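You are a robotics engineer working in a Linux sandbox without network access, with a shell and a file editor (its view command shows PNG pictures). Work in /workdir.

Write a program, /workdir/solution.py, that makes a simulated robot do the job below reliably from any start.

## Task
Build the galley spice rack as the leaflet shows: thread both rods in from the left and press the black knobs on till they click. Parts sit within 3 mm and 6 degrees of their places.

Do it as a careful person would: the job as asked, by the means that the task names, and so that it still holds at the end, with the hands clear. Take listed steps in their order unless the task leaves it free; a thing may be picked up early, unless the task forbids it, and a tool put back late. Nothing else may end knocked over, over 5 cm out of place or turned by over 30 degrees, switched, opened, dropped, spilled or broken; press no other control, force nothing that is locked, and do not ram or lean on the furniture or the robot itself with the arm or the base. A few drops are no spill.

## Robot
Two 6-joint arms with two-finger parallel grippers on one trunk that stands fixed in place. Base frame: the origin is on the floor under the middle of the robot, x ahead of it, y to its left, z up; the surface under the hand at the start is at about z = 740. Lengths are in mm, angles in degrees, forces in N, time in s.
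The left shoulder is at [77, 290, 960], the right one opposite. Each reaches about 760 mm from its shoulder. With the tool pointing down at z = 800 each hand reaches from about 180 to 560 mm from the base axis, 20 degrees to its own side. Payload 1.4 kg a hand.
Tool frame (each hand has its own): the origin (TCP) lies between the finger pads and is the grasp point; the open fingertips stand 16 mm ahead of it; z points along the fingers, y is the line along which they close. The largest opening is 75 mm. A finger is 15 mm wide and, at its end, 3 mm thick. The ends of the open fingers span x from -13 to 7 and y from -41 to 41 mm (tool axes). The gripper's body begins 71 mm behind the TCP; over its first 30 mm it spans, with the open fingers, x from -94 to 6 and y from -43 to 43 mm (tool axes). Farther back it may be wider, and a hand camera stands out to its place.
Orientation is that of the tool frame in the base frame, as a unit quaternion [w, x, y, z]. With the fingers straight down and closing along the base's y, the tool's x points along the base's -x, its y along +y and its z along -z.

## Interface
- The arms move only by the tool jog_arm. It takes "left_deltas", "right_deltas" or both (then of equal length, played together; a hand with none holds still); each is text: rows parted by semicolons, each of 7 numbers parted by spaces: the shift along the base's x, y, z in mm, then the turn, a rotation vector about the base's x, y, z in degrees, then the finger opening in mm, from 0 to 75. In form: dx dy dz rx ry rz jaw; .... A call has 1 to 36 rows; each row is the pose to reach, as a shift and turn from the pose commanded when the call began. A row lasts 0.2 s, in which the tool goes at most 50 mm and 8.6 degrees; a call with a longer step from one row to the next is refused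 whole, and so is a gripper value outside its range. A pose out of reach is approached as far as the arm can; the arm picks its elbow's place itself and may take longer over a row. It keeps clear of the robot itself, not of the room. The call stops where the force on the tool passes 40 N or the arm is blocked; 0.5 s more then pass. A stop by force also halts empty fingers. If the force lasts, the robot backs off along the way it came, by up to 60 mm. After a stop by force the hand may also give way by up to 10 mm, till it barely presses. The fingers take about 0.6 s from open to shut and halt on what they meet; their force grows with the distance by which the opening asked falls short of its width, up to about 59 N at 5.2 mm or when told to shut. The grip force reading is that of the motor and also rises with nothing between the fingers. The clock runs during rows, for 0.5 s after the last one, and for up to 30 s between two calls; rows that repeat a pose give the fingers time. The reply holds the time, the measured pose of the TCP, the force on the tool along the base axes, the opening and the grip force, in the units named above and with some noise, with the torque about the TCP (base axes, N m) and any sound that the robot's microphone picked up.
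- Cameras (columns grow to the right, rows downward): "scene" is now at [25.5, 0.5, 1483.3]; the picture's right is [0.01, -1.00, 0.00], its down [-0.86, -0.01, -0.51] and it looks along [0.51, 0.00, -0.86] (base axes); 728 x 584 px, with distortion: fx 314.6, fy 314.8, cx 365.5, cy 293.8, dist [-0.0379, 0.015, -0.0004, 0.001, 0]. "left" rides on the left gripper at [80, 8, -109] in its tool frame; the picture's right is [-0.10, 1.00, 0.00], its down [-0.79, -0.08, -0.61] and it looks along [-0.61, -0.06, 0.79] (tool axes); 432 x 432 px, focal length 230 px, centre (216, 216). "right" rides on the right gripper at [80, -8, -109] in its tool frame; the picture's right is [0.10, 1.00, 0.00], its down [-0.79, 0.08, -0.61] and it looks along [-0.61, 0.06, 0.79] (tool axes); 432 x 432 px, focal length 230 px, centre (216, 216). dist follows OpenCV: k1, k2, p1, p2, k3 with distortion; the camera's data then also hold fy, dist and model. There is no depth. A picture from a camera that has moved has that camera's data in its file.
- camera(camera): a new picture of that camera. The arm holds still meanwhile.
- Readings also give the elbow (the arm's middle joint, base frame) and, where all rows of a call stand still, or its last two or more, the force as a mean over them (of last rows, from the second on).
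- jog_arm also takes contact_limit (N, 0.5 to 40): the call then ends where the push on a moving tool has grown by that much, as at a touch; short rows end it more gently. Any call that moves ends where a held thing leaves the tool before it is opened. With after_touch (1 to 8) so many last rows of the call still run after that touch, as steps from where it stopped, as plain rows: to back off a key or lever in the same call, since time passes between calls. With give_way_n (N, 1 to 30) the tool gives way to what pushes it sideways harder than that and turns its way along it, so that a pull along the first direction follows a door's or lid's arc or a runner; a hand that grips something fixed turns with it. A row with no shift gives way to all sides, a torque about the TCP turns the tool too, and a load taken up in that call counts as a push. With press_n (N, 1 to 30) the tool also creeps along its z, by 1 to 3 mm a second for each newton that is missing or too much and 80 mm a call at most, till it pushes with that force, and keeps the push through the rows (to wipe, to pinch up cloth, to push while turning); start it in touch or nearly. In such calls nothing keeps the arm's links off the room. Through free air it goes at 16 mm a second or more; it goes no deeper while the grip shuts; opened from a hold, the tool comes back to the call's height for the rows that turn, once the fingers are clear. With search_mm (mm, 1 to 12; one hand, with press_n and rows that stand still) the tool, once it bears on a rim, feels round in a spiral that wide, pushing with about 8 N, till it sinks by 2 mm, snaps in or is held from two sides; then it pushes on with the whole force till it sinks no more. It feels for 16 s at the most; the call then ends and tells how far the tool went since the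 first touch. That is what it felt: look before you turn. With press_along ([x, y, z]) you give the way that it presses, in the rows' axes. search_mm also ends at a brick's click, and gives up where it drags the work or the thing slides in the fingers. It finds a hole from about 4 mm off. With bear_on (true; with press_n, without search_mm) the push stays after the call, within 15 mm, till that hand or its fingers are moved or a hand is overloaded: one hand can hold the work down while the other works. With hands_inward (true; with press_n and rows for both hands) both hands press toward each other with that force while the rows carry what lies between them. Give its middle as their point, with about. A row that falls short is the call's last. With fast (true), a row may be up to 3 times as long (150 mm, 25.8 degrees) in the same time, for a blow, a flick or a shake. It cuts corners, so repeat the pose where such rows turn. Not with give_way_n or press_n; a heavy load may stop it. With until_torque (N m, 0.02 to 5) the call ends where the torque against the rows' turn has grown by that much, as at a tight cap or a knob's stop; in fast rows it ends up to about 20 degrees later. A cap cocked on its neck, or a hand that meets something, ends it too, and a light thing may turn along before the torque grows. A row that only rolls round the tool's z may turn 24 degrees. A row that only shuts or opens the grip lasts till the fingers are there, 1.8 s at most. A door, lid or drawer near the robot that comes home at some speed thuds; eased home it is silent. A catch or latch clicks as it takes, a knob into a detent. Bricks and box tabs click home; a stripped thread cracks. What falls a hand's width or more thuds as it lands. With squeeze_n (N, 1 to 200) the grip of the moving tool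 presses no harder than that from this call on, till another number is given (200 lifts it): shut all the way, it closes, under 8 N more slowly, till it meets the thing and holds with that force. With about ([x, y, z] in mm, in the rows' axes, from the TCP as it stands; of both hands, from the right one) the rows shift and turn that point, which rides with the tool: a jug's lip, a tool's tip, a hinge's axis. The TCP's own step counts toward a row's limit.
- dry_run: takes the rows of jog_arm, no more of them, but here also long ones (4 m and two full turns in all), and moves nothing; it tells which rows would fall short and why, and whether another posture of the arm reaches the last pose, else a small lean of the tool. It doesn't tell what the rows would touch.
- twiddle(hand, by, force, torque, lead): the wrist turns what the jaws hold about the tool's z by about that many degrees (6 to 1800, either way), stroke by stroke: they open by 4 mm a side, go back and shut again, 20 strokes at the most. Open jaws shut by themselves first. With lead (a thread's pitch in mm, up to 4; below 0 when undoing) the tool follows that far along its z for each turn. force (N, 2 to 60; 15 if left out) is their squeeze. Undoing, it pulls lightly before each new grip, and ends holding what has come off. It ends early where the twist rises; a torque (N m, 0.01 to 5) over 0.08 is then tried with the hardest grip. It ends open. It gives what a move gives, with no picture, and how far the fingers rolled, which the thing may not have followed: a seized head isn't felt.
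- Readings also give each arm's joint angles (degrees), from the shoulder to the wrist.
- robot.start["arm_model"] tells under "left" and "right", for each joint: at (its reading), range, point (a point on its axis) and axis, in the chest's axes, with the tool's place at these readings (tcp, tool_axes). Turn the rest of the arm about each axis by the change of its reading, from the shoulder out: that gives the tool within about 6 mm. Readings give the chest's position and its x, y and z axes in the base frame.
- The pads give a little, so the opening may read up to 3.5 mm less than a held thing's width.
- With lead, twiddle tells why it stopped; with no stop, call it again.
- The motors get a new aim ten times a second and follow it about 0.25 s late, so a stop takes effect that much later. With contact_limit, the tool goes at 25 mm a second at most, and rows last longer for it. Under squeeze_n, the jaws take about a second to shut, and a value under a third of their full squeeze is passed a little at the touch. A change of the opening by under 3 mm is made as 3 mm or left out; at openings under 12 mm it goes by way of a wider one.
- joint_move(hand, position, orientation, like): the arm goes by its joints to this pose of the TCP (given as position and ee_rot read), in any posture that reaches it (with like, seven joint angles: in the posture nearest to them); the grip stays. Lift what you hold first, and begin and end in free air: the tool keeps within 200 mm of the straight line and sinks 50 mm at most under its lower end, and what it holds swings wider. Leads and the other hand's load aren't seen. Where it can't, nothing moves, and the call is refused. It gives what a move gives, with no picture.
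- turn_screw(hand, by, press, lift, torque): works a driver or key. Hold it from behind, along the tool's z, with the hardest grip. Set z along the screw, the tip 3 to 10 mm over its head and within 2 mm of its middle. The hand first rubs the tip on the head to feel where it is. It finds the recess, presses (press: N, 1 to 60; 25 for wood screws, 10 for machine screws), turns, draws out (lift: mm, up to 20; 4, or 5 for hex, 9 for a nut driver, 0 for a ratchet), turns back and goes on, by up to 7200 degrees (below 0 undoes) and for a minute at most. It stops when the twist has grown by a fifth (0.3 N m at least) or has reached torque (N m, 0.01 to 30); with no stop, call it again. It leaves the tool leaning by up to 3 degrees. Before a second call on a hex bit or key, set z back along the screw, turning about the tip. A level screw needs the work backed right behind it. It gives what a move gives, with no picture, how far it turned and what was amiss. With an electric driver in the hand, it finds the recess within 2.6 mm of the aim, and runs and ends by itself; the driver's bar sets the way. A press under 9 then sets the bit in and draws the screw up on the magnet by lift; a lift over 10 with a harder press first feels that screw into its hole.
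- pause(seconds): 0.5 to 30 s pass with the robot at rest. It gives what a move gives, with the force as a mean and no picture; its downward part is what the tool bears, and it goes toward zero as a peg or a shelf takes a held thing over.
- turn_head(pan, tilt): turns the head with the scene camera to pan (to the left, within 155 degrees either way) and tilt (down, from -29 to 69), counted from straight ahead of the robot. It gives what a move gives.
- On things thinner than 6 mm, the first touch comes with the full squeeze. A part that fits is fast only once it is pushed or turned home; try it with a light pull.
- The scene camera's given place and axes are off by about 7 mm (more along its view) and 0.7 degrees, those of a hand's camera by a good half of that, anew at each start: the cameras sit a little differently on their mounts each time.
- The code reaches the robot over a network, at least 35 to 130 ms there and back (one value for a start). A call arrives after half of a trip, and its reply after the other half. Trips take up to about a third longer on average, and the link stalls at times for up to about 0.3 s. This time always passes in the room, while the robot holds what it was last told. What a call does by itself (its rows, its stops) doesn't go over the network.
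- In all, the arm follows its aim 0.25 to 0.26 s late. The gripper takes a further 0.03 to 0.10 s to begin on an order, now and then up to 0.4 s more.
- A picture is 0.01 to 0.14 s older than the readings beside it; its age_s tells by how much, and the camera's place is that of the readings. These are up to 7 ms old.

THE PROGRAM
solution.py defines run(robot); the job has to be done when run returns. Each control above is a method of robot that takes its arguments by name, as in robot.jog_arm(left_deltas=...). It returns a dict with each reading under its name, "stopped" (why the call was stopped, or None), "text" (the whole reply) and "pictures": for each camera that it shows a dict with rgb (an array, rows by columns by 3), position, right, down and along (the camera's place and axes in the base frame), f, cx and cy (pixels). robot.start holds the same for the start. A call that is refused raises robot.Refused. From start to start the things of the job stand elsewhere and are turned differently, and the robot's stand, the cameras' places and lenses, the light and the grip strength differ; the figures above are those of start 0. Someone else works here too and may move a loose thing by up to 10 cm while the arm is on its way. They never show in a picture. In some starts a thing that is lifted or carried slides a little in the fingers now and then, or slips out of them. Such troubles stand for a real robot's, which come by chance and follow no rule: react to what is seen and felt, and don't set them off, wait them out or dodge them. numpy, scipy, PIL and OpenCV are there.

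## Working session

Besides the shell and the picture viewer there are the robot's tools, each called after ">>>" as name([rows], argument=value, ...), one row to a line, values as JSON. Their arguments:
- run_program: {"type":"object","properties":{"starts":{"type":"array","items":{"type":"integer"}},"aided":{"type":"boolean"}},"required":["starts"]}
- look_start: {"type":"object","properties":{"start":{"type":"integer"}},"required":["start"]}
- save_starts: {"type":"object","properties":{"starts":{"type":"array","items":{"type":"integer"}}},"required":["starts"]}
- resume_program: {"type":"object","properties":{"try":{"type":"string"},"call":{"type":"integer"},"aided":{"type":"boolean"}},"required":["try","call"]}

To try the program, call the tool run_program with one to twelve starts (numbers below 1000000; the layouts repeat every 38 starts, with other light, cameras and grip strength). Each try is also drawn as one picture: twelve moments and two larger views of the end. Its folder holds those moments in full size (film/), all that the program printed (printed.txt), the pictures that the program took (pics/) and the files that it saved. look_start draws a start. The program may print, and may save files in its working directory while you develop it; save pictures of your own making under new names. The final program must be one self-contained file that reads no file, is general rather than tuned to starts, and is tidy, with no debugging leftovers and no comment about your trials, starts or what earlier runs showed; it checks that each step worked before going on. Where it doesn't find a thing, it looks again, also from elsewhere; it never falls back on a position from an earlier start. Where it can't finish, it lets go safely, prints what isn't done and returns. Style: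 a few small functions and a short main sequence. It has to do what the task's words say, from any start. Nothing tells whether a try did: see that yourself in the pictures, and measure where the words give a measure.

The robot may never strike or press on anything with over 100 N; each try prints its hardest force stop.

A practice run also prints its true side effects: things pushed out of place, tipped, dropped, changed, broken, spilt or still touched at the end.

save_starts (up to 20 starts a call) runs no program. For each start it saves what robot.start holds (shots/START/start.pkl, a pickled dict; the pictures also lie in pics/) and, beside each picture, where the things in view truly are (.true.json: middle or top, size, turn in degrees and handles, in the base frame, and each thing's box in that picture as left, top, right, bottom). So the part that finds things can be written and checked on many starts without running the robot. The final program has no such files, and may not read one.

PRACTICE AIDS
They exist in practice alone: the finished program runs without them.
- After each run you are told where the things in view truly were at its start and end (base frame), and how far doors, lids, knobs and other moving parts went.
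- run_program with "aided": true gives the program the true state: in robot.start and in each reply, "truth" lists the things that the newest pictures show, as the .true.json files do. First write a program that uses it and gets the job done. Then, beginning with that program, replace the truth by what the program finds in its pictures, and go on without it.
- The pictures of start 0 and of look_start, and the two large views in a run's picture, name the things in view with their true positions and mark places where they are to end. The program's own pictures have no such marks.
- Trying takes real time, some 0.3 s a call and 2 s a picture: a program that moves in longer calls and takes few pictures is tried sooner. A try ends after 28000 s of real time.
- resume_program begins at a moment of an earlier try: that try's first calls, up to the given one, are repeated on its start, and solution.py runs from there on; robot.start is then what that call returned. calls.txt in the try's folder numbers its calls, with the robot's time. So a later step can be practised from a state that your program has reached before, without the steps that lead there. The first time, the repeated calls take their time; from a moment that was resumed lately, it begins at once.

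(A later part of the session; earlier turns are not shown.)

```bash
cd /workdir; cat src/h_survey.py src/i_base.py src/j_plan.py
```

```text
# ---------------------------------------------------------------- finding the things

def slab(*ranges):
    return Shape("").box(*ranges).done(), np.eye(4)


def leaflets(foot):
    """They stand behind the parts and lean back."""
    return Shape("").box((0, 300), (-900, 900), (0, 300)).done(), shift(foot, 0, TABLE) @ turn(0, 24, 0)


BENCH = slab((100, 1000), (-900, 900), (600, TABLE))
ROBOT = [slab((-200, 150), (-460, 460), (850, 892)), slab((-100, 70), (-70, 70), (850, 1600))]


def around(centre, radius):
    return lambda spots: np.linalg.norm(spots[:, :2] - centre[:2], axis=1) < radius


def rests(shape):
    """The ways in which a thing lies on the bench."""
    return [standing(0, 0, 0, TABLE + (9.4 if shape is KNOB else 0))]


class Workshop:
    """The robot's two hands and the things of the job."""

    def __init__(self, robot):
        self.world = world = World()
        self.left, self.right = self.hands = [Hand(robot, world, name) for name in SIDES]
        self.left.other, self.right.other = self.right, self.left
        world.fixtures = [slab((100, 1000), (-900, 900), (600, 850)), leaflets(630), *ROBOT]
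        self.base = world.add("base", BASE)
        self.holders = [world.add(*named) for named in (("upright holder", UPRIGHT_HOLDER),
                                                        ("board holder", BOARD_HOLDER), ("rod rest", ROD_REST))]
        self.uprights = [world.add("upright", UPRIGHT, shift(x, 7, 23), [0.7, 0.7, 0.3, 0.4, 1, 0.7], self.holders[0])
                         for x in (-52, 0, 52)]
        self.board = world.add("back board", BOARD, shift(0, 0, 6), [1.5, 0.7, 0.3, 1.5, 0.2, 0.5], self.holders[1])
        self.rods = [world.add("rod", ROD, shift(0, y, 21), [3, 0.7, 0.3, 0, 0.2, 0.4], self.holders[2]) for y in (-24, 24)]
        self.knobs = [world.add("knob", KNOB) for _ in range(2)]

    def things(self):
        return [body for body in self.world.known() if body.name != "gripper"]


def park(hand):
    hand.travel(hand_down([240, 370 * hand.side, 1010]), jaw=None if hand.load else 75)


def view(hand, target, ranges, merit, among=12, aside=0.15):
    """Goes to the best of some vantage points and looks."""
    poses = list(itertools.islice(hand.vantages(np.asarray(target, float), ranges, aside), among))
    for T in sorted(poses, key=merit, reverse=True)[:3]:
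        with contextlib.suppress(NoWay):
            hand.travel(T)
            return hand.look()
    raise NoWay(f"the {hand.name} camera can't get a view")


def steepness(hand, target):
    return lambda T: unit((T @ hand.camera.local)[:3, 3] - target)[2]


def novelty(hand, body):
    """How unsure the camera's place would be at a pose."""
    def merit(T):
        with hand.imagined(T):
            return np.diag(hand.world.spread(hand.camera, body)) @ [1, 1, 1, 9, 9, 9]
    return merit


def find(hand, body, centre, radius, yaws=range(0, 360, 12)):
    """Searches the bench round a point, from one place after another, and confirms the find from a second place."""
    for attempt in range(7):
        aside = turn(0, 0, 120 * attempt)[:3, 0] * radius * (0.5 if attempt > 1 else 0)
        target = np.r_[centre[:2], TABLE + 20] + aside
        view(hand, target, (260, 340) if body.shape is KNOB else (330, 420), steepness(hand, target))
        if hand.world.search(hand.picture, hand.camera, body, rests(body.shape), yaws, around(centre, radius)):
            eye = unit(hand.camera.pose[:3, 3] - body.middle)
            if view(hand, body.middle, (230, 330), lambda T: -abs(unit((T @ hand.camera.local)[:3, 3] - body.middle) @ eye - 0.88)).get(body):
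                return
            body.found = False
    raise Trouble(f"the {body.name} was not found")


def calibrate(hand, body):
    """Looks at a body from all sorts of postures, which brings out the arm's errors."""
    for _ in range(5):
        view(hand, body.middle, (240, 380), novelty(hand, body))


def survey(shop):
    left, right = shop.hands
    for hand in shop.hands:
        park(hand)
    find(right, shop.base, np.array([390, -50]), 260)
    calibrate(right, shop.base)
    find(right, shop.holders[2], np.array([620, -190]), 230, range(-150, -29, 12))
    for knob in shop.knobs:
        find(right, knob, np.array([440, -240]), 250, range(0, 180, 20))
    park(right)
    calibrate(left, shop.base)
    find(left, shop.holders[0], np.array([420, 160]), 230)
    find(left, shop.holders[1], np.array([600, 120]), 240, range(-180, 0, 12))
    park(left)
    farthest = max(carry(body.pose, body.shape.corners)[:, 0].max() for body in shop.world.known() if body.name != "gripper")
    shop.world.fixtures = [BENCH, leaflets(farthest + 10), *ROBOT]


def locate(hand, body):
    """Makes sure of a body's place, and searches for it if it is no longer there."""
    if not hand.look().get(body):
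        raise Trouble(f"the {body.name} is gone")


def approach(hand, body, G, before, jaw):
    """Brings the tool to just before a pose G on a body, correcting by sight on the way."""
    far = moved(np.eye(4), step_of(before) * 2)
    hand.travel(far @ body.pose @ G, jaw)
    for offset in (far, before):
        if not hand.look().get(body):
            return False
        hand.poise(before @ body.pose @ G, within=(1.5, 1.5, 2) if offset is far else (0.7, 0.7, 1.5))
    return True


# ---------------------------------------------------------------- sliding the base to where both hands can work on it

GRID = np.arange(240, 661, 10), np.arange(-340, 261, 10), np.arange(-180, 180, 7.5)


def site_leeway(shop, site, takes):
    """The joints' least leeway over the moves that the building will take, with the base at this place."""
    left, right = shop.hands
    needs = [left.leeway(site @ hand_down([x, -28, 50], 0, 10)) for x in (-335, -120)]
    needs += [right.leeway(site @ hand_down([150, -28, 46], 180, 35))]
    for k, x in enumerate(SLOTS):
        above = site @ hand_down([x, 0, 125], 90, 15)
        needs.append(max(left.leeway(above), min(right.leeway(above), takes[k])))
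    return min(needs)


def sliding_way(shop):
    """The best way over the bench, as rows of x, y and yaw, from where the base lies to a good site."""
    points = np.vstack([carry(body.pose, body.shape.probes)[:, :2] for body in shop.things() if body is not shop.base])
    points = np.unique(np.round(points / 6), axis=0) * 6
    x, y, yaw = np.meshgrid(*GRID, indexing="ij")
    room = np.zeros(x.shape)
    for k, angle in enumerate(GRID[2]):
        offsets = (points - np.stack([x[..., k], y[..., k]], -1)[:, :, None]) @ turn(0, 0, angle)[:2, :2]
        room[..., k] = (np.abs(offsets) - BASE.high[:2]).max(-1).min(-1)
    toll = 1 + (np.clip(35 - room, 0, None) / 8) ** 3 + np.clip(270 - x, 0, None) / 8
    cost = np.full(x.shape, np.inf)
    takes = sorted(max(shop.right.leeway(u.pose @ hand_down([0, 0, 110], 90, p)) for p in (0, 15, 30)) for u in shop.uprights)
    for cell in map(tuple, np.argwhere((x >= 260) & (x <= 350) & (y % 20 == 0) & (np.abs(yaw + 90) < 25) & (room > 5))):
        strain = np.clip(24 - site_leeway(shop, standing(x[cell], y[cell], yaw[cell]), takes), 0, None)
        cost[cell] = 10 * toll[cell] + strain ** 2 + (abs(x[cell] - 280) + abs(y[cell]) / 2 + abs(yaw[cell] + 90)) * 0.5
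    for _ in range(120):
        cost = np.minimum(cost, toll + minimum_filter(cost, 3, mode=("nearest", "nearest", "wrap")))
    here = [*shop.base.pose[:2, 3], heading(shop.base.pose)]
    cell = tuple(np.abs(axis - value).argmin() for axis, value in zip(GRID, here))
    way, steps = [cell], sorted(itertools.product((-1, 0, 1), repeat=3), key=np.linalg.norm)
    while True:
        near = [(*np.clip(np.add(cell, step)[:2], 0, np.subtract(x.shape[:2], 1)), (cell[2] + step[2]) % x.shape[2]) for step in steps]
        best = min(near, key=lambda c: round(cost[c], 1))
        if not cost[best] + toll[cell] < cost[cell] + 0.2:
            break
        way.append(cell := best)
    way = np.array([here] + [(x[c], y[c], yaw[c]) for c in way[1:]])
    way[:, 2] = np.unwrap(way[:, 2], period=360)
    way[1:-1] = (way[:-2] + way[1:-1] + way[2:]) / 3
    return way


def place_base(shop):
    """The base is wider than the gripper opens, so it is pinched between an end slot and that end, and slid along."""
    base = shop.base
    pinches = [hand_down([x, -6, 21], yaw, pitch) for pitch in (0, 20) for x in (-111.2, 111.2) for yaw in (90, -90)]
    for _ in range(7):
        poses = [standing(*row, TABLE + 4) for row in sliding_way(shop)]
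        if len(poses) < 4:
            return

        def reach(hand, G):
            things = hand.obstacles([base])
            if min(hand.clearance(shift(0, 0, z) @ base.pose @ G, things, 20, 6) for z in (0, 40)) < 1:
                return 0
            return len(list(itertools.takewhile(lambda P: hand.clearance(P @ G, things, 14, 6) > 4, poses)))
        count, hand, G = max(((reach(hand, G), hand, G) for G in pinches for hand in shop.hands), key=lambda c: c[0])
        LOG.append(('say', 'slide', len(poses), count, hand.name, G[:3, 3], show(poses[-1])))
        if count < 3:
            raise Trouble("the base can't be reached")
        if approach(hand, base, G, shift(0, 0, 17), 19.5) and hand.creep(base.pose @ G)[2] > -5 and 9 < hand.grip(0) < 16:
            base.attach(hand)
            hand.load = base
            hand.run([hand.angles(P @ G) for P in poses[:count]], 0.4)
            hand.creep(shift(0, 0, -4) @ hand.goal)
            hand.load = None
            base.attach(None)
            base.put(standing(*base.pose[:2, 3], heading(base.pose)), [3, 4, 0.1, 0.05, 0.05, 3])
        hand.grip(19)
        hand.creep(shift(0, 0, 45) @ hand.pose, 4)
        locate(hand, base)
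        park(hand)
    raise Trouble("the base could not be brought into place")


# ---------------------------------------------------------------- choosing how to hold a part

class Grip(collections.namedtuple("Grip", "pose lean width jaw cost fits")):
    """A tool pose in a part's frame. The tool may come with a lean; the part then turns as the fingers shut."""

    @property
    def taken(self):
        return self.pose @ turn(self.lean, 0, 0)

    def twins(self, shape):
        return [self._replace(pose=twin @ self.pose) for twin in TWINS[shape]]


def spins(n):
    return [turn(360 * k / n, 0, 0) for k in range(n)]


def upright_grips():
    return [Grip(hand_down([0, -6, 72], yaw, pitch), lean, 9, 28, abs(pitch - 10) / 8 + abs(lean), True)
            for yaw in (90, -90) for pitch in (-25, -10, 0, 10, 20, 30, 40) for lean in (0, -7, 7)]


def board_grips():
    return [Grip(hand_down([x, 0, 74], 0, pitch), lean, 7, 30, abs(pitch - 10) / 8 + abs(lean) * 0.6 + abs(x) / 20, abs(x) < 80)
            for x in (-105, -70, -40, 40, 70, 105) for pitch in (-20, 0, 15, 30, 45, 60, 70) for lean in range(-20, 21, 5)]


def rod_grips():
    return [Grip(hand_down([x, 0, 0], yaw, pitch) @ shift(0, 0, -5), 0, 9.6, 26, abs(pitch - 10) / 8 + abs(x) / 30, x < -50)
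            for x in (-92, -40, 0, 30, 48) for yaw in (0, 180) for pitch in range(-30, 46, 15)]


def knob_grips():
    return [Grip(hand_down([x, 0, 0], yaw, pitch) @ shift(2, 0, -back), 0, 19, 38, abs(abs(pitch) - 35) / 4 + back - 11 - x, True)
            for x in (-2, -6) for yaw in (0, 180) for pitch in range(-35, 36, 10) for back in (9, 11, 13)]


GRIPS = {UPRIGHT: upright_grips(), BOARD: board_grips(), ROD: rod_grips(), KNOB: knob_grips()}
TWINS = {UPRIGHT: [np.eye(4)], BOARD: [np.eye(4), turn(0, 0, 180)], ROD: spins(24), KNOB: spins(8)}
WAYS = {UPRIGHT: [(0, 0, 0), (0, 0, 35)], BOARD: [(0, 0, 0), (0, 0, 95)], ROD: [(-85, 0, 0), (-240, 0, 0)], KNOB: [(0, 0, 0), (-30, 0, 0)]}
NO_WAY = -1000.0


def ease(hand, poses, jaw, things):
    """How well the empty hand can take these poses: far from its joints' limits and clear of things."""
    leeway = min(hand.leeway(T) for T in poses)
    room = separation(hand.parts(hand.motors(poses[0], False), jaw, load=False), things, 6) if leeway > 3 else 0
    return min(leeway, 22) + 2 * room if room > 1.5 else NO_WAY


def best_take(hand, part, grip, things):
    """The best of a grip's twins to take a part with, after its ease."""
    def rated(twin):
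        T = part.pose @ twin.taken
        return ease(hand, [T, T @ shift(0, 0, -45), shift(0, 0, 35) @ T], grip.jaw, things) if T[2, 2] < 0 else NO_WAY
    return max(((rated(twin), twin) for twin in grip.twins(part.shape)), key=lambda c: c[0])


def best_fit(hand, shape, G, home, things):
    """The ease of the best of the like ways to bring a part home in this grip, and the part's pose for it."""
    def rated(P):
        poses = [home @ shift(way) @ inv(home) @ P @ G for way in WAYS[shape]]
        return ease(hand, poses, 20, things) if poses[0][2, 2] < 0 else NO_WAY
    return max(((rated(home @ twin), home @ twin) for twin in TWINS[shape]), key=lambda c: c[0])


def best_way(shop, part, home, fitters):
    """The hand and the grip to take a part with: if possible one in which it can be brought home."""
    ways = []
    for hand in shop.hands:
        things, others = hand.obstacles(), hand.obstacles([part])
        for grip in GRIPS[part.shape]:
            taking, twin = best_take(hand, part, grip, things)
            fitting = NO_WAY
            if taking > 0 and grip.fits and hand in fitters:
                fitting = best_fit(hand, part.shape, grip.pose, home, others)[0]
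            direct = min(taking, fitting) - grip.cost
            ways.append((max(direct, taking - grip.cost - 20 - 5 * grip.fits) + RANDOM.normal(0, 0.3), hand, twin))
    return max(ways, key=lambda way: way[0])


def hand_parts(hand, G, jaw):
    return [(gripper_shape(jaw), G), (CAMERA, G @ hand.camera.local)]


def meeting(giver, home):
    """A pose at which the giver can offer its part, and the grip with which the other hand takes it for fitting."""
    taker, part = giver.other, giver.load
    held, things = inv(part.local), taker.obstacles([part])
    grips = [twin for grip in GRIPS[part.shape]
             if grip.fits and not grip.lean and best_fit(taker, part.shape, grip.pose, home, things)[0] > 20
             for twin in grip.twins(part.shape)]
    grips = [grip for grip in grips
             if separation(hand_parts(taker, grip.pose, grip.jaw), hand_parts(giver, held, grip.jaw), 20) > 18]
    offers = []
    for _ in range(4000 if grips else 0):
        grip = grips[RANDOM.integers(len(grips))]
        T = hand_down([0, 0, 0], *RANDOM.uniform([-140, -45, -60], [140, 80, 60]))
        T[:3, 3] = RANDOM.uniform([280, -130, 900], [460, 130, 1020]) - carry(T @ part.local, part.shape.middle)
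        P = T @ part.local @ grip.pose
        leeway = giver.leeway(T)
        if leeway > 8:
            offers.append((min(leeway, taker.leeway(P), taker.leeway(P @ shift(0, 0, -70)), 25) - grip.cost, T, P, grip))
    best = (0, None, None)
    for score, T, P, grip in sorted(offers, key=lambda offer: -offer[0])[:40]:
        if score > 0:
            own, other = giver.parts(giver.angles(T)), taker.parts(taker.angles(P), grip.jaw)
            if separation(own + other, things, 30) > 25:
                best = max(best, (score + giver.apart(giver.angles(T), 60, taker.angles(P)) / 2 - 15, T, grip), key=lambda c: c[0])
    if best[1] is None:
        raise Trouble(f"the {part.name} can't be handed over")
    return best[1:]
```

```bash
cd /workdir; cat src/k_take.py src/l_fit.py; cat dev/dv.py dev/e7.py dev/e8.py
```

```text
# ---------------------------------------------------------------- taking parts up

SLIPPED = np.array([2.5, 0, 2.5, 0, 3, 0])


def close_on(hand, part, grip):
    """Brings the open fingers round a part and shuts them."""
    for back in (80, 35, 0):
        T = part.pose @ grip.taken @ shift(0, 0, -back)
        if back == 80:
            hand.travel(T if hand.leeway(T) > 2 else T @ shift(0, 0, 35), grip.jaw)
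        else:
            hand.glide(T, 5)
        if back and not hand.look().get(part):
            raise Lost(part)
    hand.poise(part.pose @ grip.taken, within=(1, 1, 1))
    if np.linalg.norm(gap(hand.pose, part.pose @ grip.taken)[:3]) > 4:
        raise Trouble(f"the fingers don't get round the {part.name}")
    if not grip.width - 3.5 < hand.grip(0) < grip.width + 1.5:
        hand.grip(grip.jaw)
        raise Trouble(f"the {part.name} is not between the fingers")
    hand.hold(part, grip)


def take(hand, part, grip):
    close_on(hand, part, grip)
    hand.creep(shift(0, 0, 32) @ hand.pose, 3)


def let_go(hand, jaw, way):
    """Opens the fingers and draws them away by a shift in base axes."""
    hand.grip(jaw)
    hand.load = None
    start = hand.pose
    hand.glide(shift(way) @ start, 4)
    hand.poise(shift(way) @ start, within=(4, 4, 4))


def hand_over(giver, home):
    part, jaw = giver.load, giver.hold_grip.jaw
    T, grip = meeting(giver, home)
    giver.travel(T)
    part.loosen(SLIPPED, inv(part.local))
    close_on(giver.other, part, grip)
    let_go(giver, jaw + 10, -50 * giver.pose[:3, 2])
    park(giver)


# ---------------------------------------------------------------- bringing a held part to its place

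class Fitting:
    """A held part and its home on the rack. Offsets, tilts and forces are those of one of its points, in the rack's axes."""

    def __init__(self, hand, rack, home, point):
        self.hand, self.part, self.rack, self.home, self.point = hand, hand.load, rack, home, np.array(point, float)

    @property
    def place(self):
        return self.rack.pose @ shift(carry(self.home, self.point))

    @property
    def tip(self):
        return carry(self.part.local, self.point)

    @property
    def offset(self):
        return carry(inv(self.place) @ self.part.pose, self.point)

    def tool(self, offset, tilt=(0, 0, 0)):
        return self.place @ shift(offset) @ turn(tilt) @ inv(self.place) @ self.rack.pose @ self.home @ inv(self.part.local)

    def poise(self, offset, tilt=(0, 0, 0), within=(1, 1, 1)):
        self.hand.poise(self.tool(offset, tilt), self.tip, within, self.place)

    def push(self, *stages, step=1.5):
        """Each stage is an offset, a tilt and a force. Tells the offset that was reached."""
        self.hand.push(*[(self.tool(offset, tilt), self.place[:3, :3] @ force) for offset, tilt, force in stages],
                       point=self.tip, step=step)
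        LOG.append(('say', 'at', self.offset.round(1), rotvec(inv(self.rack.pose @ self.home) @ self.part.pose).round(1)))
        return self.offset

    def doubt(self, spread, weights):
        """How unsure the offset is, weighted along the rack's axes."""
        J = np.linalg.solve(twists(shift(self.place[:3, 3]) @ turn(rotvec(self.rack.pose))), twists(self.part.pose))
        return np.sqrt(np.diag(J @ spread @ J.T) @ weights)

    def left_after(self, eye, T, target, spread):
        """The spread that would be left after a look from a pose."""
        world, noise = eye.world, np.diag(FLOOR ** 2)
        with eye.imagined(T):
            for body in (self.part, target):
                seen = View(eye.picture, eye.camera.pose, body.pose, *world.scene([body]))
                A = np.linalg.solve(twists(self.part.pose), twists(body.pose))
                noise = noise + A @ np.linalg.inv(seen.across.T @ (seen.across * seen.weight[:, None]) + np.eye(6) * 1e-3) @ A.T
        return spread - spread @ np.linalg.solve(spread + noise, spread)

    def watch(self, target, weights, enough):
        """The other hand's camera measures where the part is against its target, from as many places as it takes."""
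        eye, world = self.hand.other, self.hand.world
        self.part.loosen(SLIPPED, inv(self.part.local))
        world.screens = self.hand.parts(self.hand.q)[1:4]
        for count in range(4):
            spread = world.spread(target, self.part)
            LOG.append(('say', 'doubt', self.doubt(spread, weights)))
            if self.doubt(spread, weights) < enough:
                return
            eye.jaw = 75
            seen = view(eye, carry(self.part.pose, self.point), (160, 290),
                        lambda T: -self.doubt(self.left_after(eye, T, target, spread), weights), 25, 0.6)
            if not seen.get(target) and seen.get(target) is not None:
                raise Lost(target)
            if not seen.get(self.part):
                self.part.loosen(SLIPPED * 2, inv(self.part.local))
        if not seen.get(self.part):
            raise Trouble(f"the {self.part.name} is not in the fingers as it should be")


# ---------------------------------------------------------------- fitting the parts

LEVEL = NONE = np.zeros(3)


def feel_in(fit, side, end):
    """Dips a corner of the tenon into the slot, slides it to the slot's corner and rights the upright there."""
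    way, tilt = np.array([side, end, 1]), np.array([-end, side, 1])
    fit.poise(way * [-2.8, -2.5, 19], tilt * [5, 7, 0], (1, 1.5, 1))
    offset = fit.push((way * [-2.8, -2.5, 14.5], tilt * [5, 7, 0], way * [0, 0, -1]),
                      (way * [0.7, 0.5, 13], tilt * [5, 7, 0], way * [0.8, 0.5, -1]))
    for k in range(5):
        if k and offset[2] < 11.5:
            return fit.push((offset * [1, 1, 0], LEVEL, [0, 0, -3]))[2] < 3
        if offset[2] > 14.5 and (offset * way)[:2].max() > 3:
            break
        goal, force = way * [0.7, 1.5, offset[2] - 2.5], way * [0.7, 0.9 + 0.25 * k, -1 - 0.3 * k]
        offset = fit.push(*[(goal, tilt * [4, 3, twist * min(k, 2)], force) for twist in (0.8, -0.8, 0)])
    return False


def fit_upright(shop, hand, home):
    for attempt in range(6):
        wanted = carry(inv(shop.base.pose), shop.site)
        side, end = np.where(wanted[:2] < 0, -1, 1) * [(1, 1), (-1, 1), (1, -1)][attempt % 3]
        fit = Fitting(hand, shop.base, home, [4.3 * side, -6 + 19.5 * end, -16])
        hover = fit.tool([0, 0, 26], [-5 * end, 7 * side, 0])
        hand.glide(hover) if attempt else hand.travel(hover)
        fit.watch(shop.base, [1, 1, 0.3, 0, 0, 0.3], 0.6)
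        if feel_in(fit, side, end):
            return
        fit.push((fit.offset * [1, 1, 0] + [0, 0, 28], LEVEL, NONE))
        shop.base.loosen([3, 3, 0, 0, 0, 1.5])
    raise Trouble("the upright doesn't go into its slot")


def settle(shop, hand, home, play):
    """Lets go of a part and makes sure by sight that it sits at its home."""
    part = hand.load
    shop.base.local = shop.base.local @ shift((inv(shop.base.pose) @ part.pose @ inv(home))[:3, 3] * [1, 1, 0])
    shop.base.loosen([2, 2, 0, 0, 0, 1.5])
    part.put(home, [1, 1, 2, 2, 2, 1.5], shop.base)
    let_go(hand, hand.hold_grip.jaw, [0, 0, 50])
    seen = hand.other.look()
    miss = step_of(inv(home) @ part.local)
    LOG.append(('say', 'seated', miss))
    if not seen.get(part) or np.abs(miss).max() > 3:
        raise Trouble(f"the {part.name} doesn't sit at its place")
    shop.world.fuse(shop.base, part, home, np.diag(1 / np.square(play)))


def fetch(shop, parts, home, fitters):
    """Gets one of these parts into a hand that can fit it. Gives that hand and the part's home on the rack."""
    for _ in range(4):
        hand = next((hand for hand in shop.hands if hand.load), None)
        if hand is None:
            (_, hand, grip), part = max(((best_way(shop, part, shop.base.pose @ home, fitters), part) for part in parts), key=lambda c: c[0][0])
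            LOG.append(('say', 'take', part.name, hand.name, _, show(grip.pose)))
            park(hand.other)
            take(hand, part, grip)
            continue
        things = hand.obstacles()
        score, P = best_fit(hand, hand.load.shape, inv(hand.load.local), shop.base.pose @ home, things)
        if score > 0 and hand in fitters and hand.hold_grip.fits:
            return hand, inv(shop.base.pose) @ P
        hand_over(hand, shop.base.pose @ home)
    raise Trouble("no grip was found")


# ================================================================ development harness
import pickle, time, sys, os, traceback
np.set_printoptions(precision=2,suppress=True,linewidth=170)
class Rec:
    def __init__(s,r): s.r=r; s.start=r.start; s.log=[]; s.Refused=r.Refused; s.truth={}; s.n0=0
    def __getstate__(s): return {'n0':s.n0+len(s.log)}
    def __setstate__(s,d): s.__dict__.update(d)
    def __getattr__(s,n):
        f=getattr(s.r,n)
        def g(**k):
            o=f(**k); s.log.append((n,k,o))
            if o.get('stopped'): print('   STOP',s.n,n,o['stopped'])
            for l in o['text'].split('\n'):
                if 'reach' in l or 'sound' in l or 'hear' in l or 'click' in l or 'thud' in l: print('   SOUND',s.n,l)
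            return o
        return g
    @property
    def n(s): return s.n0+len(s.log)
    def save(s): open('n0','w').write(str(s.n0)); pickle.dump((s.start,s.log),open('log.pkl','wb'))
def overlay(rgb,pic,C,W,s=2):
    im=cv2.resize(rgb,None,fx=s,fy=s,interpolation=cv2.INTER_CUBIC)
    for b in W.known():
        v=View(pic,C,b.pose,*W.scene([b]))
        for p,ba,o in zip((v.uv+.5)*s-.5,v.bare,v.outline): cv2.circle(im,(int(round(p[0]*8)),int(round(p[1]*8))),5,(0,255,0) if ba else (0,255,255) if o else (255,0,255),-1,cv2.LINE_AA,3)
    return im
_look=Hand.look; LOUD=[1]
def look(s,*a,**k):
    flush(); os.makedirs('ov',exist_ok=True); Pk(open(f'ov/{s.robot.n+1:03d}.pkl','wb')).dump(s); o=_look(s,*a,**k); pickle.dump(s.robot.log[-1][2]['pictures'][s.name],open(f'ov/{s.robot.n:03d}.shot','wb'))
    LOG[:]=[l for l in LOG if LOUD[0]>1 or (LOUD[0] and l[0]!='gripper' and l[3]>(90 if l[2]>.5 else 25) or l[0] in LOUD[1:])]; print(f'  look {s.robot.n} {s.name[0]}',end=' '); flush(True)
    cv2.imwrite(f'ov/{s.robot.n:03d}.jpg',overlay(s.robot.log[-1][2]['pictures'][s.name]['rgb'],s.picture,s.camera.pose,s.world)[:700,:,::-1],[1,92])
    return o
Hand.look=look
def fmt(l):
    if l[0]=='search': return f'    search {l[1]}{l[2][:4]}'
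    if l[0]=='poise': return f'[poise {l[1]} {l[2].round(1)}]'
    if l[0]=='say': return '['+' '.join(str(np.round(x,2)) if not isinstance(x,str) else x for x in l[1:])+']'
    return f'{l[0][:9]}{"*" if l[1]>1 else ""}:{l[2]:.2f}/{l[3]:.0f}/{np.linalg.norm(l[4][:3]):.1f}'
def flush(force=False):
    LOG[:]=[l for l in LOG if LOUD[0]>1 or not (l[0]=='say' and l[1]=='push' or l[0]=='poise' and l[1]<8)]
    if LOG or force: print(' '.join(map(fmt,LOG)).replace('np.float64',''))
    del LOG[:]
SHAPES={k:v for k,v in globals().items() if isinstance(v,Shape)}
class Pk(pickle.Pickler):
    def persistent_id(s,o):
        if isinstance(o,Shape):
            for k,v in SHAPES.items():
                if v is o: return ('S',k)
        if isinstance(o,Grip): return ('G',tuple(o))
        if isinstance(o,Picture) or (isinstance(o,np.ndarray) and o.ndim==3 and o.dtype==np.uint8): return ('N',None)
        if isinstance(o,type) and o.__name__ in ('Workshop','World','Hand','Body','Rec','Shape'): return ('S',o.__name__)
class Up(pickle.Unpickler):
    def persistent_load(s,p): return globals()[p[1]] if p[0]=='S' else Grip(*p[1]) if p[0]=='G' else None
def checkpoint(shop,name):
    flush(); print(f'== {name} at call {shop.left.robot.n} t={shop.left.reply["t"]} cpu={time.process_time():.0f}')
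    for h in shop.hands: h.reply={k:v for k,v in h.reply.items() if k!='pictures'}
    Pk(open(f'ck_{name}.pkl','wb')).dump(shop)
def restore(robot,path):
    shop=Up(open(path,'rb')).load(); n0=shop.left.robot.n0; robot.n0=n0
    shop.world.screens=[]
    for h in shop.hands:
        h.robot=robot; h.picture=Picture({'f':230,'cx':216,'cy':216,'rgb':np.ones((432,432,3))},1)
        if not hasattr(h,'force'): h.force=np.zeros(3)
        if not hasattr(h,'doubt'): h.friction,h.sense,h.doubt=FRICTION,np.zeros(6),np.tile(np.eye(2)*.3**2,(6,1,1))
    return shop
def show(T): return np.r_[T[:3,3],rotvec(T)]
def truth(shop,name):
    o=shop.left.robot.camera(camera='scene'); return [(t['centre'],t['yaw'],t['tilt']) for t in o.get('truth',[]) if name in t['name']]
def run(robot):
    robot=Rec(robot)
    try: main(robot)
    except Exception: flush(); print(traceback.format_exc())
    finally: flush(); robot.save()

def st(h,tag,ref,body=None,point=None):
    flush(); b=body or h.load; T=inv(ref)@b.pose
    print(tag,h.robot.n,'part',np.r_[carry(T,[0,0,0] if point is None else point),rotvec(T)].round(1),'F',h.reply[h.name+'_wrist_force'],'w',h.width)
def main(robot):
    shop=restore(robot,'/workdir/runs/022_start0/ck_base.pkl'); L,R=shop.hands; shop.site=shop.base.pose[:3,3].copy()
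    for h in shop.hands: h.doubt[:,0,0]+=1; h.friction=FRICTION; h.look()
    todo=list(shop.uprights)
    for x in SLOTS[::-1]:
        hand,home=fetch(shop,todo,shift(x,0,18),shop.hands); todo.remove(hand.load)
        fit_upright(shop,hand,home); settle(shop,hand,home,[.2,.3,.2,.5,.8,.4]); flush(); print(truth(shop,'upright'),truth(shop,'base'))
    checkpoint(shop,'uprights')
def main(robot):
    shop=restore(robot,'/workdir/runs/036_start0/ck_uprights.pkl'); L,R=shop.hands
    hand,home=fetch(shop,[shop.board],shift(0,28,18),shop.hands)
    fit=Fitting(hand,shop.base,home,[0,0,20]); hand.travel(fit.tool([0,0,100]))
    for n in range(2):
        fit.watch(shop.base,[.5,1,.2,0,1,3],.8)
        fit.poise([0,0,89],within=(1,.8,1.5)); print(truth(shop,'rack back'),truth(shop,'base'))
        for z in (70,48,35,20,0):
            o=fit.push(([0,0,z],LEVEL,[0,0,-1]),step=2.5)
            if o[2]>z+5: break
        flush(); print(truth(shop,'rack back'),truth(shop,'base'))
        if n==0: fit.push((o*[1,1,0]+[0,0,100],LEVEL,NONE),step=3); shop.base.loosen([2,2,0,0,0,1])
    if o[2]<5:
        settle(shop,hand,home,[.4,.3,.2,.5,.2,.2]); checkpoint(shop,'board')
```

```bash
cd /workdir; cat src/c_look.py src/d_belief.py
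```

```text
# ---------------------------------------------------------------- pictures

def pick(image, uv):
    """Values of an image at points (..., 2), between pixels too."""
    flat = uv.reshape(-1, 2).astype(np.float32)
    flat = np.vstack([flat, np.zeros((-len(flat) % 256, 2), np.float32)]).reshape(-1, 256, 2)
    values = cv2.remap(image, flat, None, cv2.INTER_LINEAR, borderMode=cv2.BORDER_REPLICATE)
    return values.reshape(-1, *image.shape[2:])[:uv[..., 0].size].reshape(*uv.shape[:-1], *image.shape[2:])


def blurred(image, sigma):
    return cv2.GaussianBlur(image, (0, 0), sigma)


def slopes(image):
    return [cv2.Sobel(image, cv2.CV_32F, dx, 1 - dx, scale=0.125) for dx in (1, 0)]


def table_tint(rgb):
    """The colour of the bench, which is the commonest one in a picture from above."""
    pixels = blurred(rgb[:190].astype(np.float32), 2).reshape(-1, 3) + 1
    pixels = pixels[pixels.mean(1) > np.percentile(pixels.mean(1), 25)]
    hues = np.log(pixels[:, [0, 2]] / pixels[:, [1]])
    counts, a, b = np.histogram2d(*hues.T, 60, [[-0.6, 0.6]] * 2)
    i, j = np.unravel_index(blurred(counts, 1.5).argmax(), counts.shape)
    tint = np.median(pixels[np.abs(hues - [a[i] + 0.01, b[j] + 0.01]).max(1) < 0.04], 0)
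    return tint / tint.mean()


class Picture:
    """A hand camera's picture with maps of wood, of black things and of edges."""

    def __init__(self, shot, tint):
        self.f, self.centre = shot["f"], np.array([shot["cx"], shot["cy"]]) - 0.5
        self.rgb = (shot["rgb"] / tint).astype(np.float32)
        self.size = np.array(self.rgb.shape[1::-1])
        r, g, b = cv2.split(blurred(self.rgb, 0.7))
        self.light = (r + g + b) / 3
        warmth = (r - b) / np.minimum(r + b + 12, 170)
        wood = np.clip((warmth - 0.12) / 0.1, 0, 1)
        level = np.percentile(self.light[:200], 65)
        black = np.clip((0.66 - self.light / level) / 0.2, 0, 1) * (1 - wood)
        self.stuff = {"wood": wood, "black": black, "steel": 1 - wood}
        self.maps = {}

    def project(self, camera, points):
        local = (points - camera[:3, 3]) @ camera[:3, :3]
        return self.centre + self.f * local[..., :2] / np.maximum(local[..., 2:], 1)

    def rays(self, camera, uv):
        return np.c_[(uv - self.centre) / self.f, np.ones(len(uv))] @ camera[:3, :3].T

    def edge_map(self, stuff, sigma):
        """Per pixel: the way out of that stuff (2 values) and the lie of edges (2 values)."""
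        if (stuff, sigma) not in self.maps:
            gx, gy = slopes(blurred(self.rgb, 0.7))
            a, b = (gx * gx - gy * gy).mean(2), (2 * gx * gy).mean(2)
            strength = np.hypot(a, b) + (0.035 * (self.light + 20)) ** 2
            lie = [blurred(c / strength, sigma) * np.hypot(sigma, 1.2) * 0.7 for c in (a, b)]
            out = [-c * np.hypot(sigma, 0.6) * 2.5 for c in slopes(blurred(self.stuff[stuff], sigma))]
            self.maps[stuff, sigma] = cv2.merge(out + lie)
        return self.maps[stuff, sigma]

    def merit(self, stuff, sigma, uv, normal, bare):
        """How well points lie on edges; bare ones should also part the stuff from something else."""
        m = pick(self.edge_map(stuff, sigma), uv)
        nx, ny = normal[..., 0], normal[..., 1]
        lie = np.clip(m[..., 2] * (nx * nx - ny * ny) + m[..., 3] * 2 * nx * ny, -0.3, 1)
        out = np.clip(m[..., 0] * nx + m[..., 1] * ny, -0.5, 1)
        inside = ((uv > 0) & (uv < self.size - 1)).all(-1)
        return inside * np.where(bare, 0.7 * out + 0.3 * lie, 0.5 * lie)

    def find_edges(self, stuff, uv, normal, outline, bare, spread):
        """For each point the offset along its normal to the likeliest edge, and that edge's worth."""
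        reach = np.ceil(3 * spread + 2.5)
        steps = np.arange(-reach, reach + 0.1, 0.5)
        at = uv[:, None] + steps[:, None] * normal[:, None]
        along = normal[:, None, ::-1] * [1, -1]
        colour = sum(pick(self.rgb, at + k * along) for k in (-1, 0, 1)) / 3
        colour = (colour[:, :-2] + 2 * colour[:, 1:-1] + colour[:, 2:]) / 4
        slope = np.linalg.norm(colour[:, 2:] - colour[:, :-2], axis=2) / np.sqrt(3)
        steps, made = steps[2:-2], pick(self.stuff[stuff], at)
        before, after = np.pad(made, ((0, 0), (1, 1)), "edge")[:, :-6], np.pad(made, ((0, 0), (1, 1)), "edge")[:, 6:]
        worth = np.tanh(slope / (colour[:, 1:-1].mean(2) + 20) / 0.07)
        worth *= np.where(outline[:, None], before, np.minimum(before, after) if stuff == "wood" else 1)
        worth *= np.where(bare[:, None], 0.25 + 0.75 * np.clip(before - after, 0, 1), 1)
        peak = (slope[:, 1:-1] >= slope[:, :-2]) & (slope[:, 1:-1] > slope[:, 2:])
        score = peak * worth[:, 1:-1] * np.sqrt(slope[:, 1:-1]) * np.exp(-0.5 * (steps[1:-1] / spread) ** 2)
        i, k = np.arange(len(uv)), score.argmax(1) + 1
        a, b, c = slope[i, k - 1], slope[i, k], slope[i, k + 1]
        offset = steps[k] + 0.25 * (c - a) / np.maximum(2 * b - a - c, 1e-6)
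        return np.where(score.max(1) > 0, offset, 0), worth[i, k] * (score.max(1) > 1e-3)


def crossing(eye, targets, planes, margin):
    """Where the lines from the eye (0) to the targets (1) enter and leave a convex block."""
    start = planes[:, :3] @ eye + planes[:, 3] - margin
    rate = (targets - eye) @ planes[:, :3].T
    t = -start / np.where(np.abs(rate) < 1e-9, 1e-9, rate)
    return np.where(rate <= -1e-9, t, 0).max(1), np.where(rate > -1e-9, t, np.inf).min(1)


def obstructed(eye, targets, placed, beyond=False):
    """Which targets have one of the placed shapes before them (or anywhere on their ray)."""
    hit = np.zeros(len(targets), bool)
    for shape, T, margin in placed:
        back = inv(T)
        local_eye, local = carry(back, eye), carry(back, targets)
        bounds = np.r_[np.c_[np.eye(3), -shape.high], np.c_[-np.eye(3), shape.low]]
        first, last = crossing(local_eye, local, bounds, margin)
        near = np.flatnonzero((first < last) & ~hit & (beyond | (first < 1)))
        for planes, _ in shape.blocks if len(near) else []:
            first, last = crossing(local_eye, local[near], planes, margin)
            hit[near] |= (first < last) & (beyond | (first < 1))
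    return hit


class Edges:
    """The edge points of one placed shape that a camera should see."""

    def __init__(self, picture, camera, shape, T, placed):
        eye = camera[:3, 3]
        sight = carry(inv(T), eye) - shape.points
        front1, front2 = ((face * sight).sum(1) > 0 for face in (shape.face1, shape.face2))
        points = carry(T, shape.points)
        uv = picture.project(camera, points)
        keep = np.where(shape.smooth, front1 != front2, front1 | front2)
        keep &= ((uv > 3) & (uv < picture.size - 4)).all(1) & ((points - eye) @ camera[:3, 2] > 30)
        keep[keep] = ~obstructed(eye, points[keep], placed)
        points, uv, self.outline = points[keep], uv[keep], (front1 != front2)[keep]
        self.points, self.index = points, np.flatnonzero(keep)
        along = picture.project(camera, points + shape.tangents[keep] @ T[:3, :3].T * 0.1) - uv
        span = np.linalg.norm(along, axis=1) + 1e-9
        normal = along[:, ::-1] * [1, -1] / span[:, None]
        outward = picture.project(camera, points + (shape.face1 + shape.face2)[keep] @ T[:3, :3].T * 0.1) - uv
        self.normal = normal * np.where((normal * outward).sum(1) < 0, -1, 1)[:, None]
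        self.weight = np.minimum(span * 10 * shape.lengths[keep] / 4, 1)
        alike = [p for p in placed if p[0].stuff == shape.stuff]
        beside = eye + picture.rays(camera, uv + 2.5 * self.normal)
        self.bare = self.outline & ~obstructed(eye, beside, alike, beyond=True)
        if shape.stuff == "steel":
            self.bare = self.outline & obstructed(eye, beside, [p for p in placed if p[0].stuff == "wood"], True)
        self.crowded = np.zeros(len(uv), bool)
        if len(uv) > 1:
            i, j = cKDTree(uv).query_pairs(4.0, output_type="ndarray").T
            apart = np.abs(((uv[i] - uv[j]) * self.normal[i]).sum(1))
            close = (np.abs((self.normal[i] * self.normal[j]).sum(1)) > 0.96) & (apart < 2.5)
            close &= np.abs(((shape.tangents[keep] @ T[:3, :3].T)[i] * unit(points[i] - points[j])).sum(1)) < 0.95
            self.crowded[i[close]] = self.crowded[j[close]] = True
        self.weight = self.weight * np.where(self.crowded, np.where(self.outline, 0.25, 0.02), 1)


def image_motion(picture, camera, points):
    """How the points move in the picture (n, 2, 6) with a shift and a turn about the base's origin."""
    local = (points - camera[:3, 3]) @ camera[:3, :3]
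    depth = local[:, 2, None, None]
    g = picture.f * (camera[:3, :2].T[None] - local[:, :2, None] / depth * camera[:3, 2]) / depth
    return np.concatenate([g, np.cross(points[:, None], g) * np.pi / 180], 2)


# ---------------------------------------------------------------- what is known, and how well

class Belief:
    """A Kalman filter over the arms' errors and the places of all things."""

    def __init__(self):
        self.P, self.members = np.zeros((0, 0)), []

    def enlist(self, member, sigma):
        member.slot = slice(len(self.P), len(self.P) + len(sigma))
        self.P = block_diag(self.P, np.diag(np.square(sigma)))
        self.members.append(member)

    def between(self, a, b):
        """How b moves against a (None: the room), in b's axes, with each error."""
        return np.linalg.solve(twists(b.pose), b.motion() - (a.motion() if a else 0))

    def spread(self, a, b):
        J = self.between(a, b)
        return J @ self.P @ J.T

    def fuse(self, a, b, seen, information):
        """Takes in that b was seen at this pose in a's frame."""
        total = np.zeros(len(self.P))
        for _ in range(3):
            J = self.between(a, b)
            miss = step_of(inv(b.pose) @ (a.pose if a else np.eye(4)) @ seen)
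            gain = self.P @ J.T @ np.linalg.solve(np.eye(6) + information @ J @ self.P @ J.T, information)
            step = gain @ (miss + J @ total) - total
            total += step
            for member in self.members:
                member.correct(step[member.slot])
        self.P = self.P - gain @ J @ self.P
        self.P = (self.P + self.P.T) / 2

    def fade(self, slot, keep, noise):
        """Keeps a share of what is known about some errors and adds new noise (a covariance) to them."""
        self.P[slot] *= keep
        self.P[:, slot] *= keep
        self.P[slot, slot] += noise


class Body:
    """A rigid thing that lies in the room or rides on another body or on a hand."""

    def __init__(self, belief, name, shape, local, sigma, parent=None):
        self.belief, self.name, self.shape = belief, name, shape
        self.local, self.parent = local, parent
        self.found = False
        belief.enlist(self, sigma)

    @property
    def located(self):
        return self.parent.located if self.parent else self.found

    @property
    def pose(self):
        return self.parent.pose @ self.local if self.parent else self.local

    @property
    def middle(self):
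        return carry(self.pose, self.shape.middle)

    def motion(self):
        J = self.parent.motion() if self.parent else np.zeros((6, len(self.belief.P)))
        J[:, self.slot] = twists(self.pose)
        return J

    def correct(self, step):
        self.local = self.local @ nudge(step)

    def rides_on(self, other):
        return self is other or (self.parent is not None and self.parent.rides_on(other))

    def attach(self, parent):
        """Stays where it is but moves with this parent from now on."""
        change = np.eye(len(self.belief.P))
        change[self.slot] = self.belief.between(parent, self)
        self.belief.P = change @ self.belief.P @ change.T
        self.local, self.parent = inv(parent.pose) @ self.pose if parent else self.pose, parent

    def loosen(self, sigma, axes=np.eye(4), keep=1.0):
        """Allows for shifts along and turns about the axes of a frame that is given in the body's own."""
        A = twists(axes) * sigma
        self.belief.fade(self.slot, keep, A @ A.T)

    def put(self, local, sigma, parent=None, axes=np.eye(4)):
        self.local, self.parent = local, parent
        self.loosen(sigma, axes, keep=0)


JOINT_DOUBT = np.r_[[2, 2, 2, 3, 2, 3.5], [6, 4, 3, 0.4, 1, 0], [0, 0.05, 0.15, 0.3, 0.3, 0.3]]
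SLOP = np.array([0.4, 0.4, 0.4, 0.1, 0.1, 0.1])


class Linkage:
    """An arm's true pose from its motors' angles, with errors that the pictures bring to light:
    the joints' zeros, the arm's footing, the joints' give under weight and a little slop."""

    located = True

    def __init__(self, belief, side):
        self.belief, self.side = belief, side
        self.errors, self.q = np.zeros(24), np.zeros(6)
        self.shoulder = shift(60, 300 * side, 920)
        belief.enlist(self, np.r_[JOINT_DOUBT, SLOP])
        self.correct(0)

    def correct(self, step):
        self.errors = self.errors + step
        self.zeros, footing, self.give, slop = self.errors.reshape(4, 6)
        self.footing, self.slop = self.shoulder @ nudge(footing) @ inv(self.shoulder), nudge(slop)
        self.torques = weight_torques(chain(self.side, self.q + self.zeros))
        self.frames = self.footing @ chain(self.side, self.q + self.zeros + self.give * self.torques)
        self.pose = self.frames[-1] @ self.slop

    def rides_on(self, other):
        return self is other

    def turn_to(self, q):
        keep = np.exp(-np.abs(q - self.q).max() / 25)
        self.belief.fade(slice(self.slot.stop - 6, self.slot.stop), keep, np.diag(SLOP ** 2) * (1 - keep ** 2))
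        self.q = q
        self.correct(np.r_[np.zeros(18), self.errors[18:] * (keep - 1)])

    def joint_twists(self):
        return np.array([twists(F)[:, 3:] @ axis for F, axis in zip(self.frames, AXES)]).T

    def motion(self):
        J, joints = np.zeros((6, len(self.belief.P))), self.joint_twists()
        J[:, self.slot] = np.c_[joints, twists(self.shoulder), joints * self.torques, twists(self.pose)]
        return J

    def motors(self, T, exact=True):
        """The motors' angles that bring the tool to a true pose, or None."""
        q = joints_for(self.side, inv(self.footing) @ T @ inv(self.slop))
        if q is not None:
            return q - self.zeros - self.give * (weight_torques(chain(self.side, q)) if exact else self.torques)

    def leeway(self, T):
        """Degrees left to the nearest joint limit or to the stretched elbow; below 0 is out of reach."""
        q = self.motors(T, exact=False)
        return -99.0 if q is None else min((q - LOWEST).min(), (HIGHEST - q).min())
```

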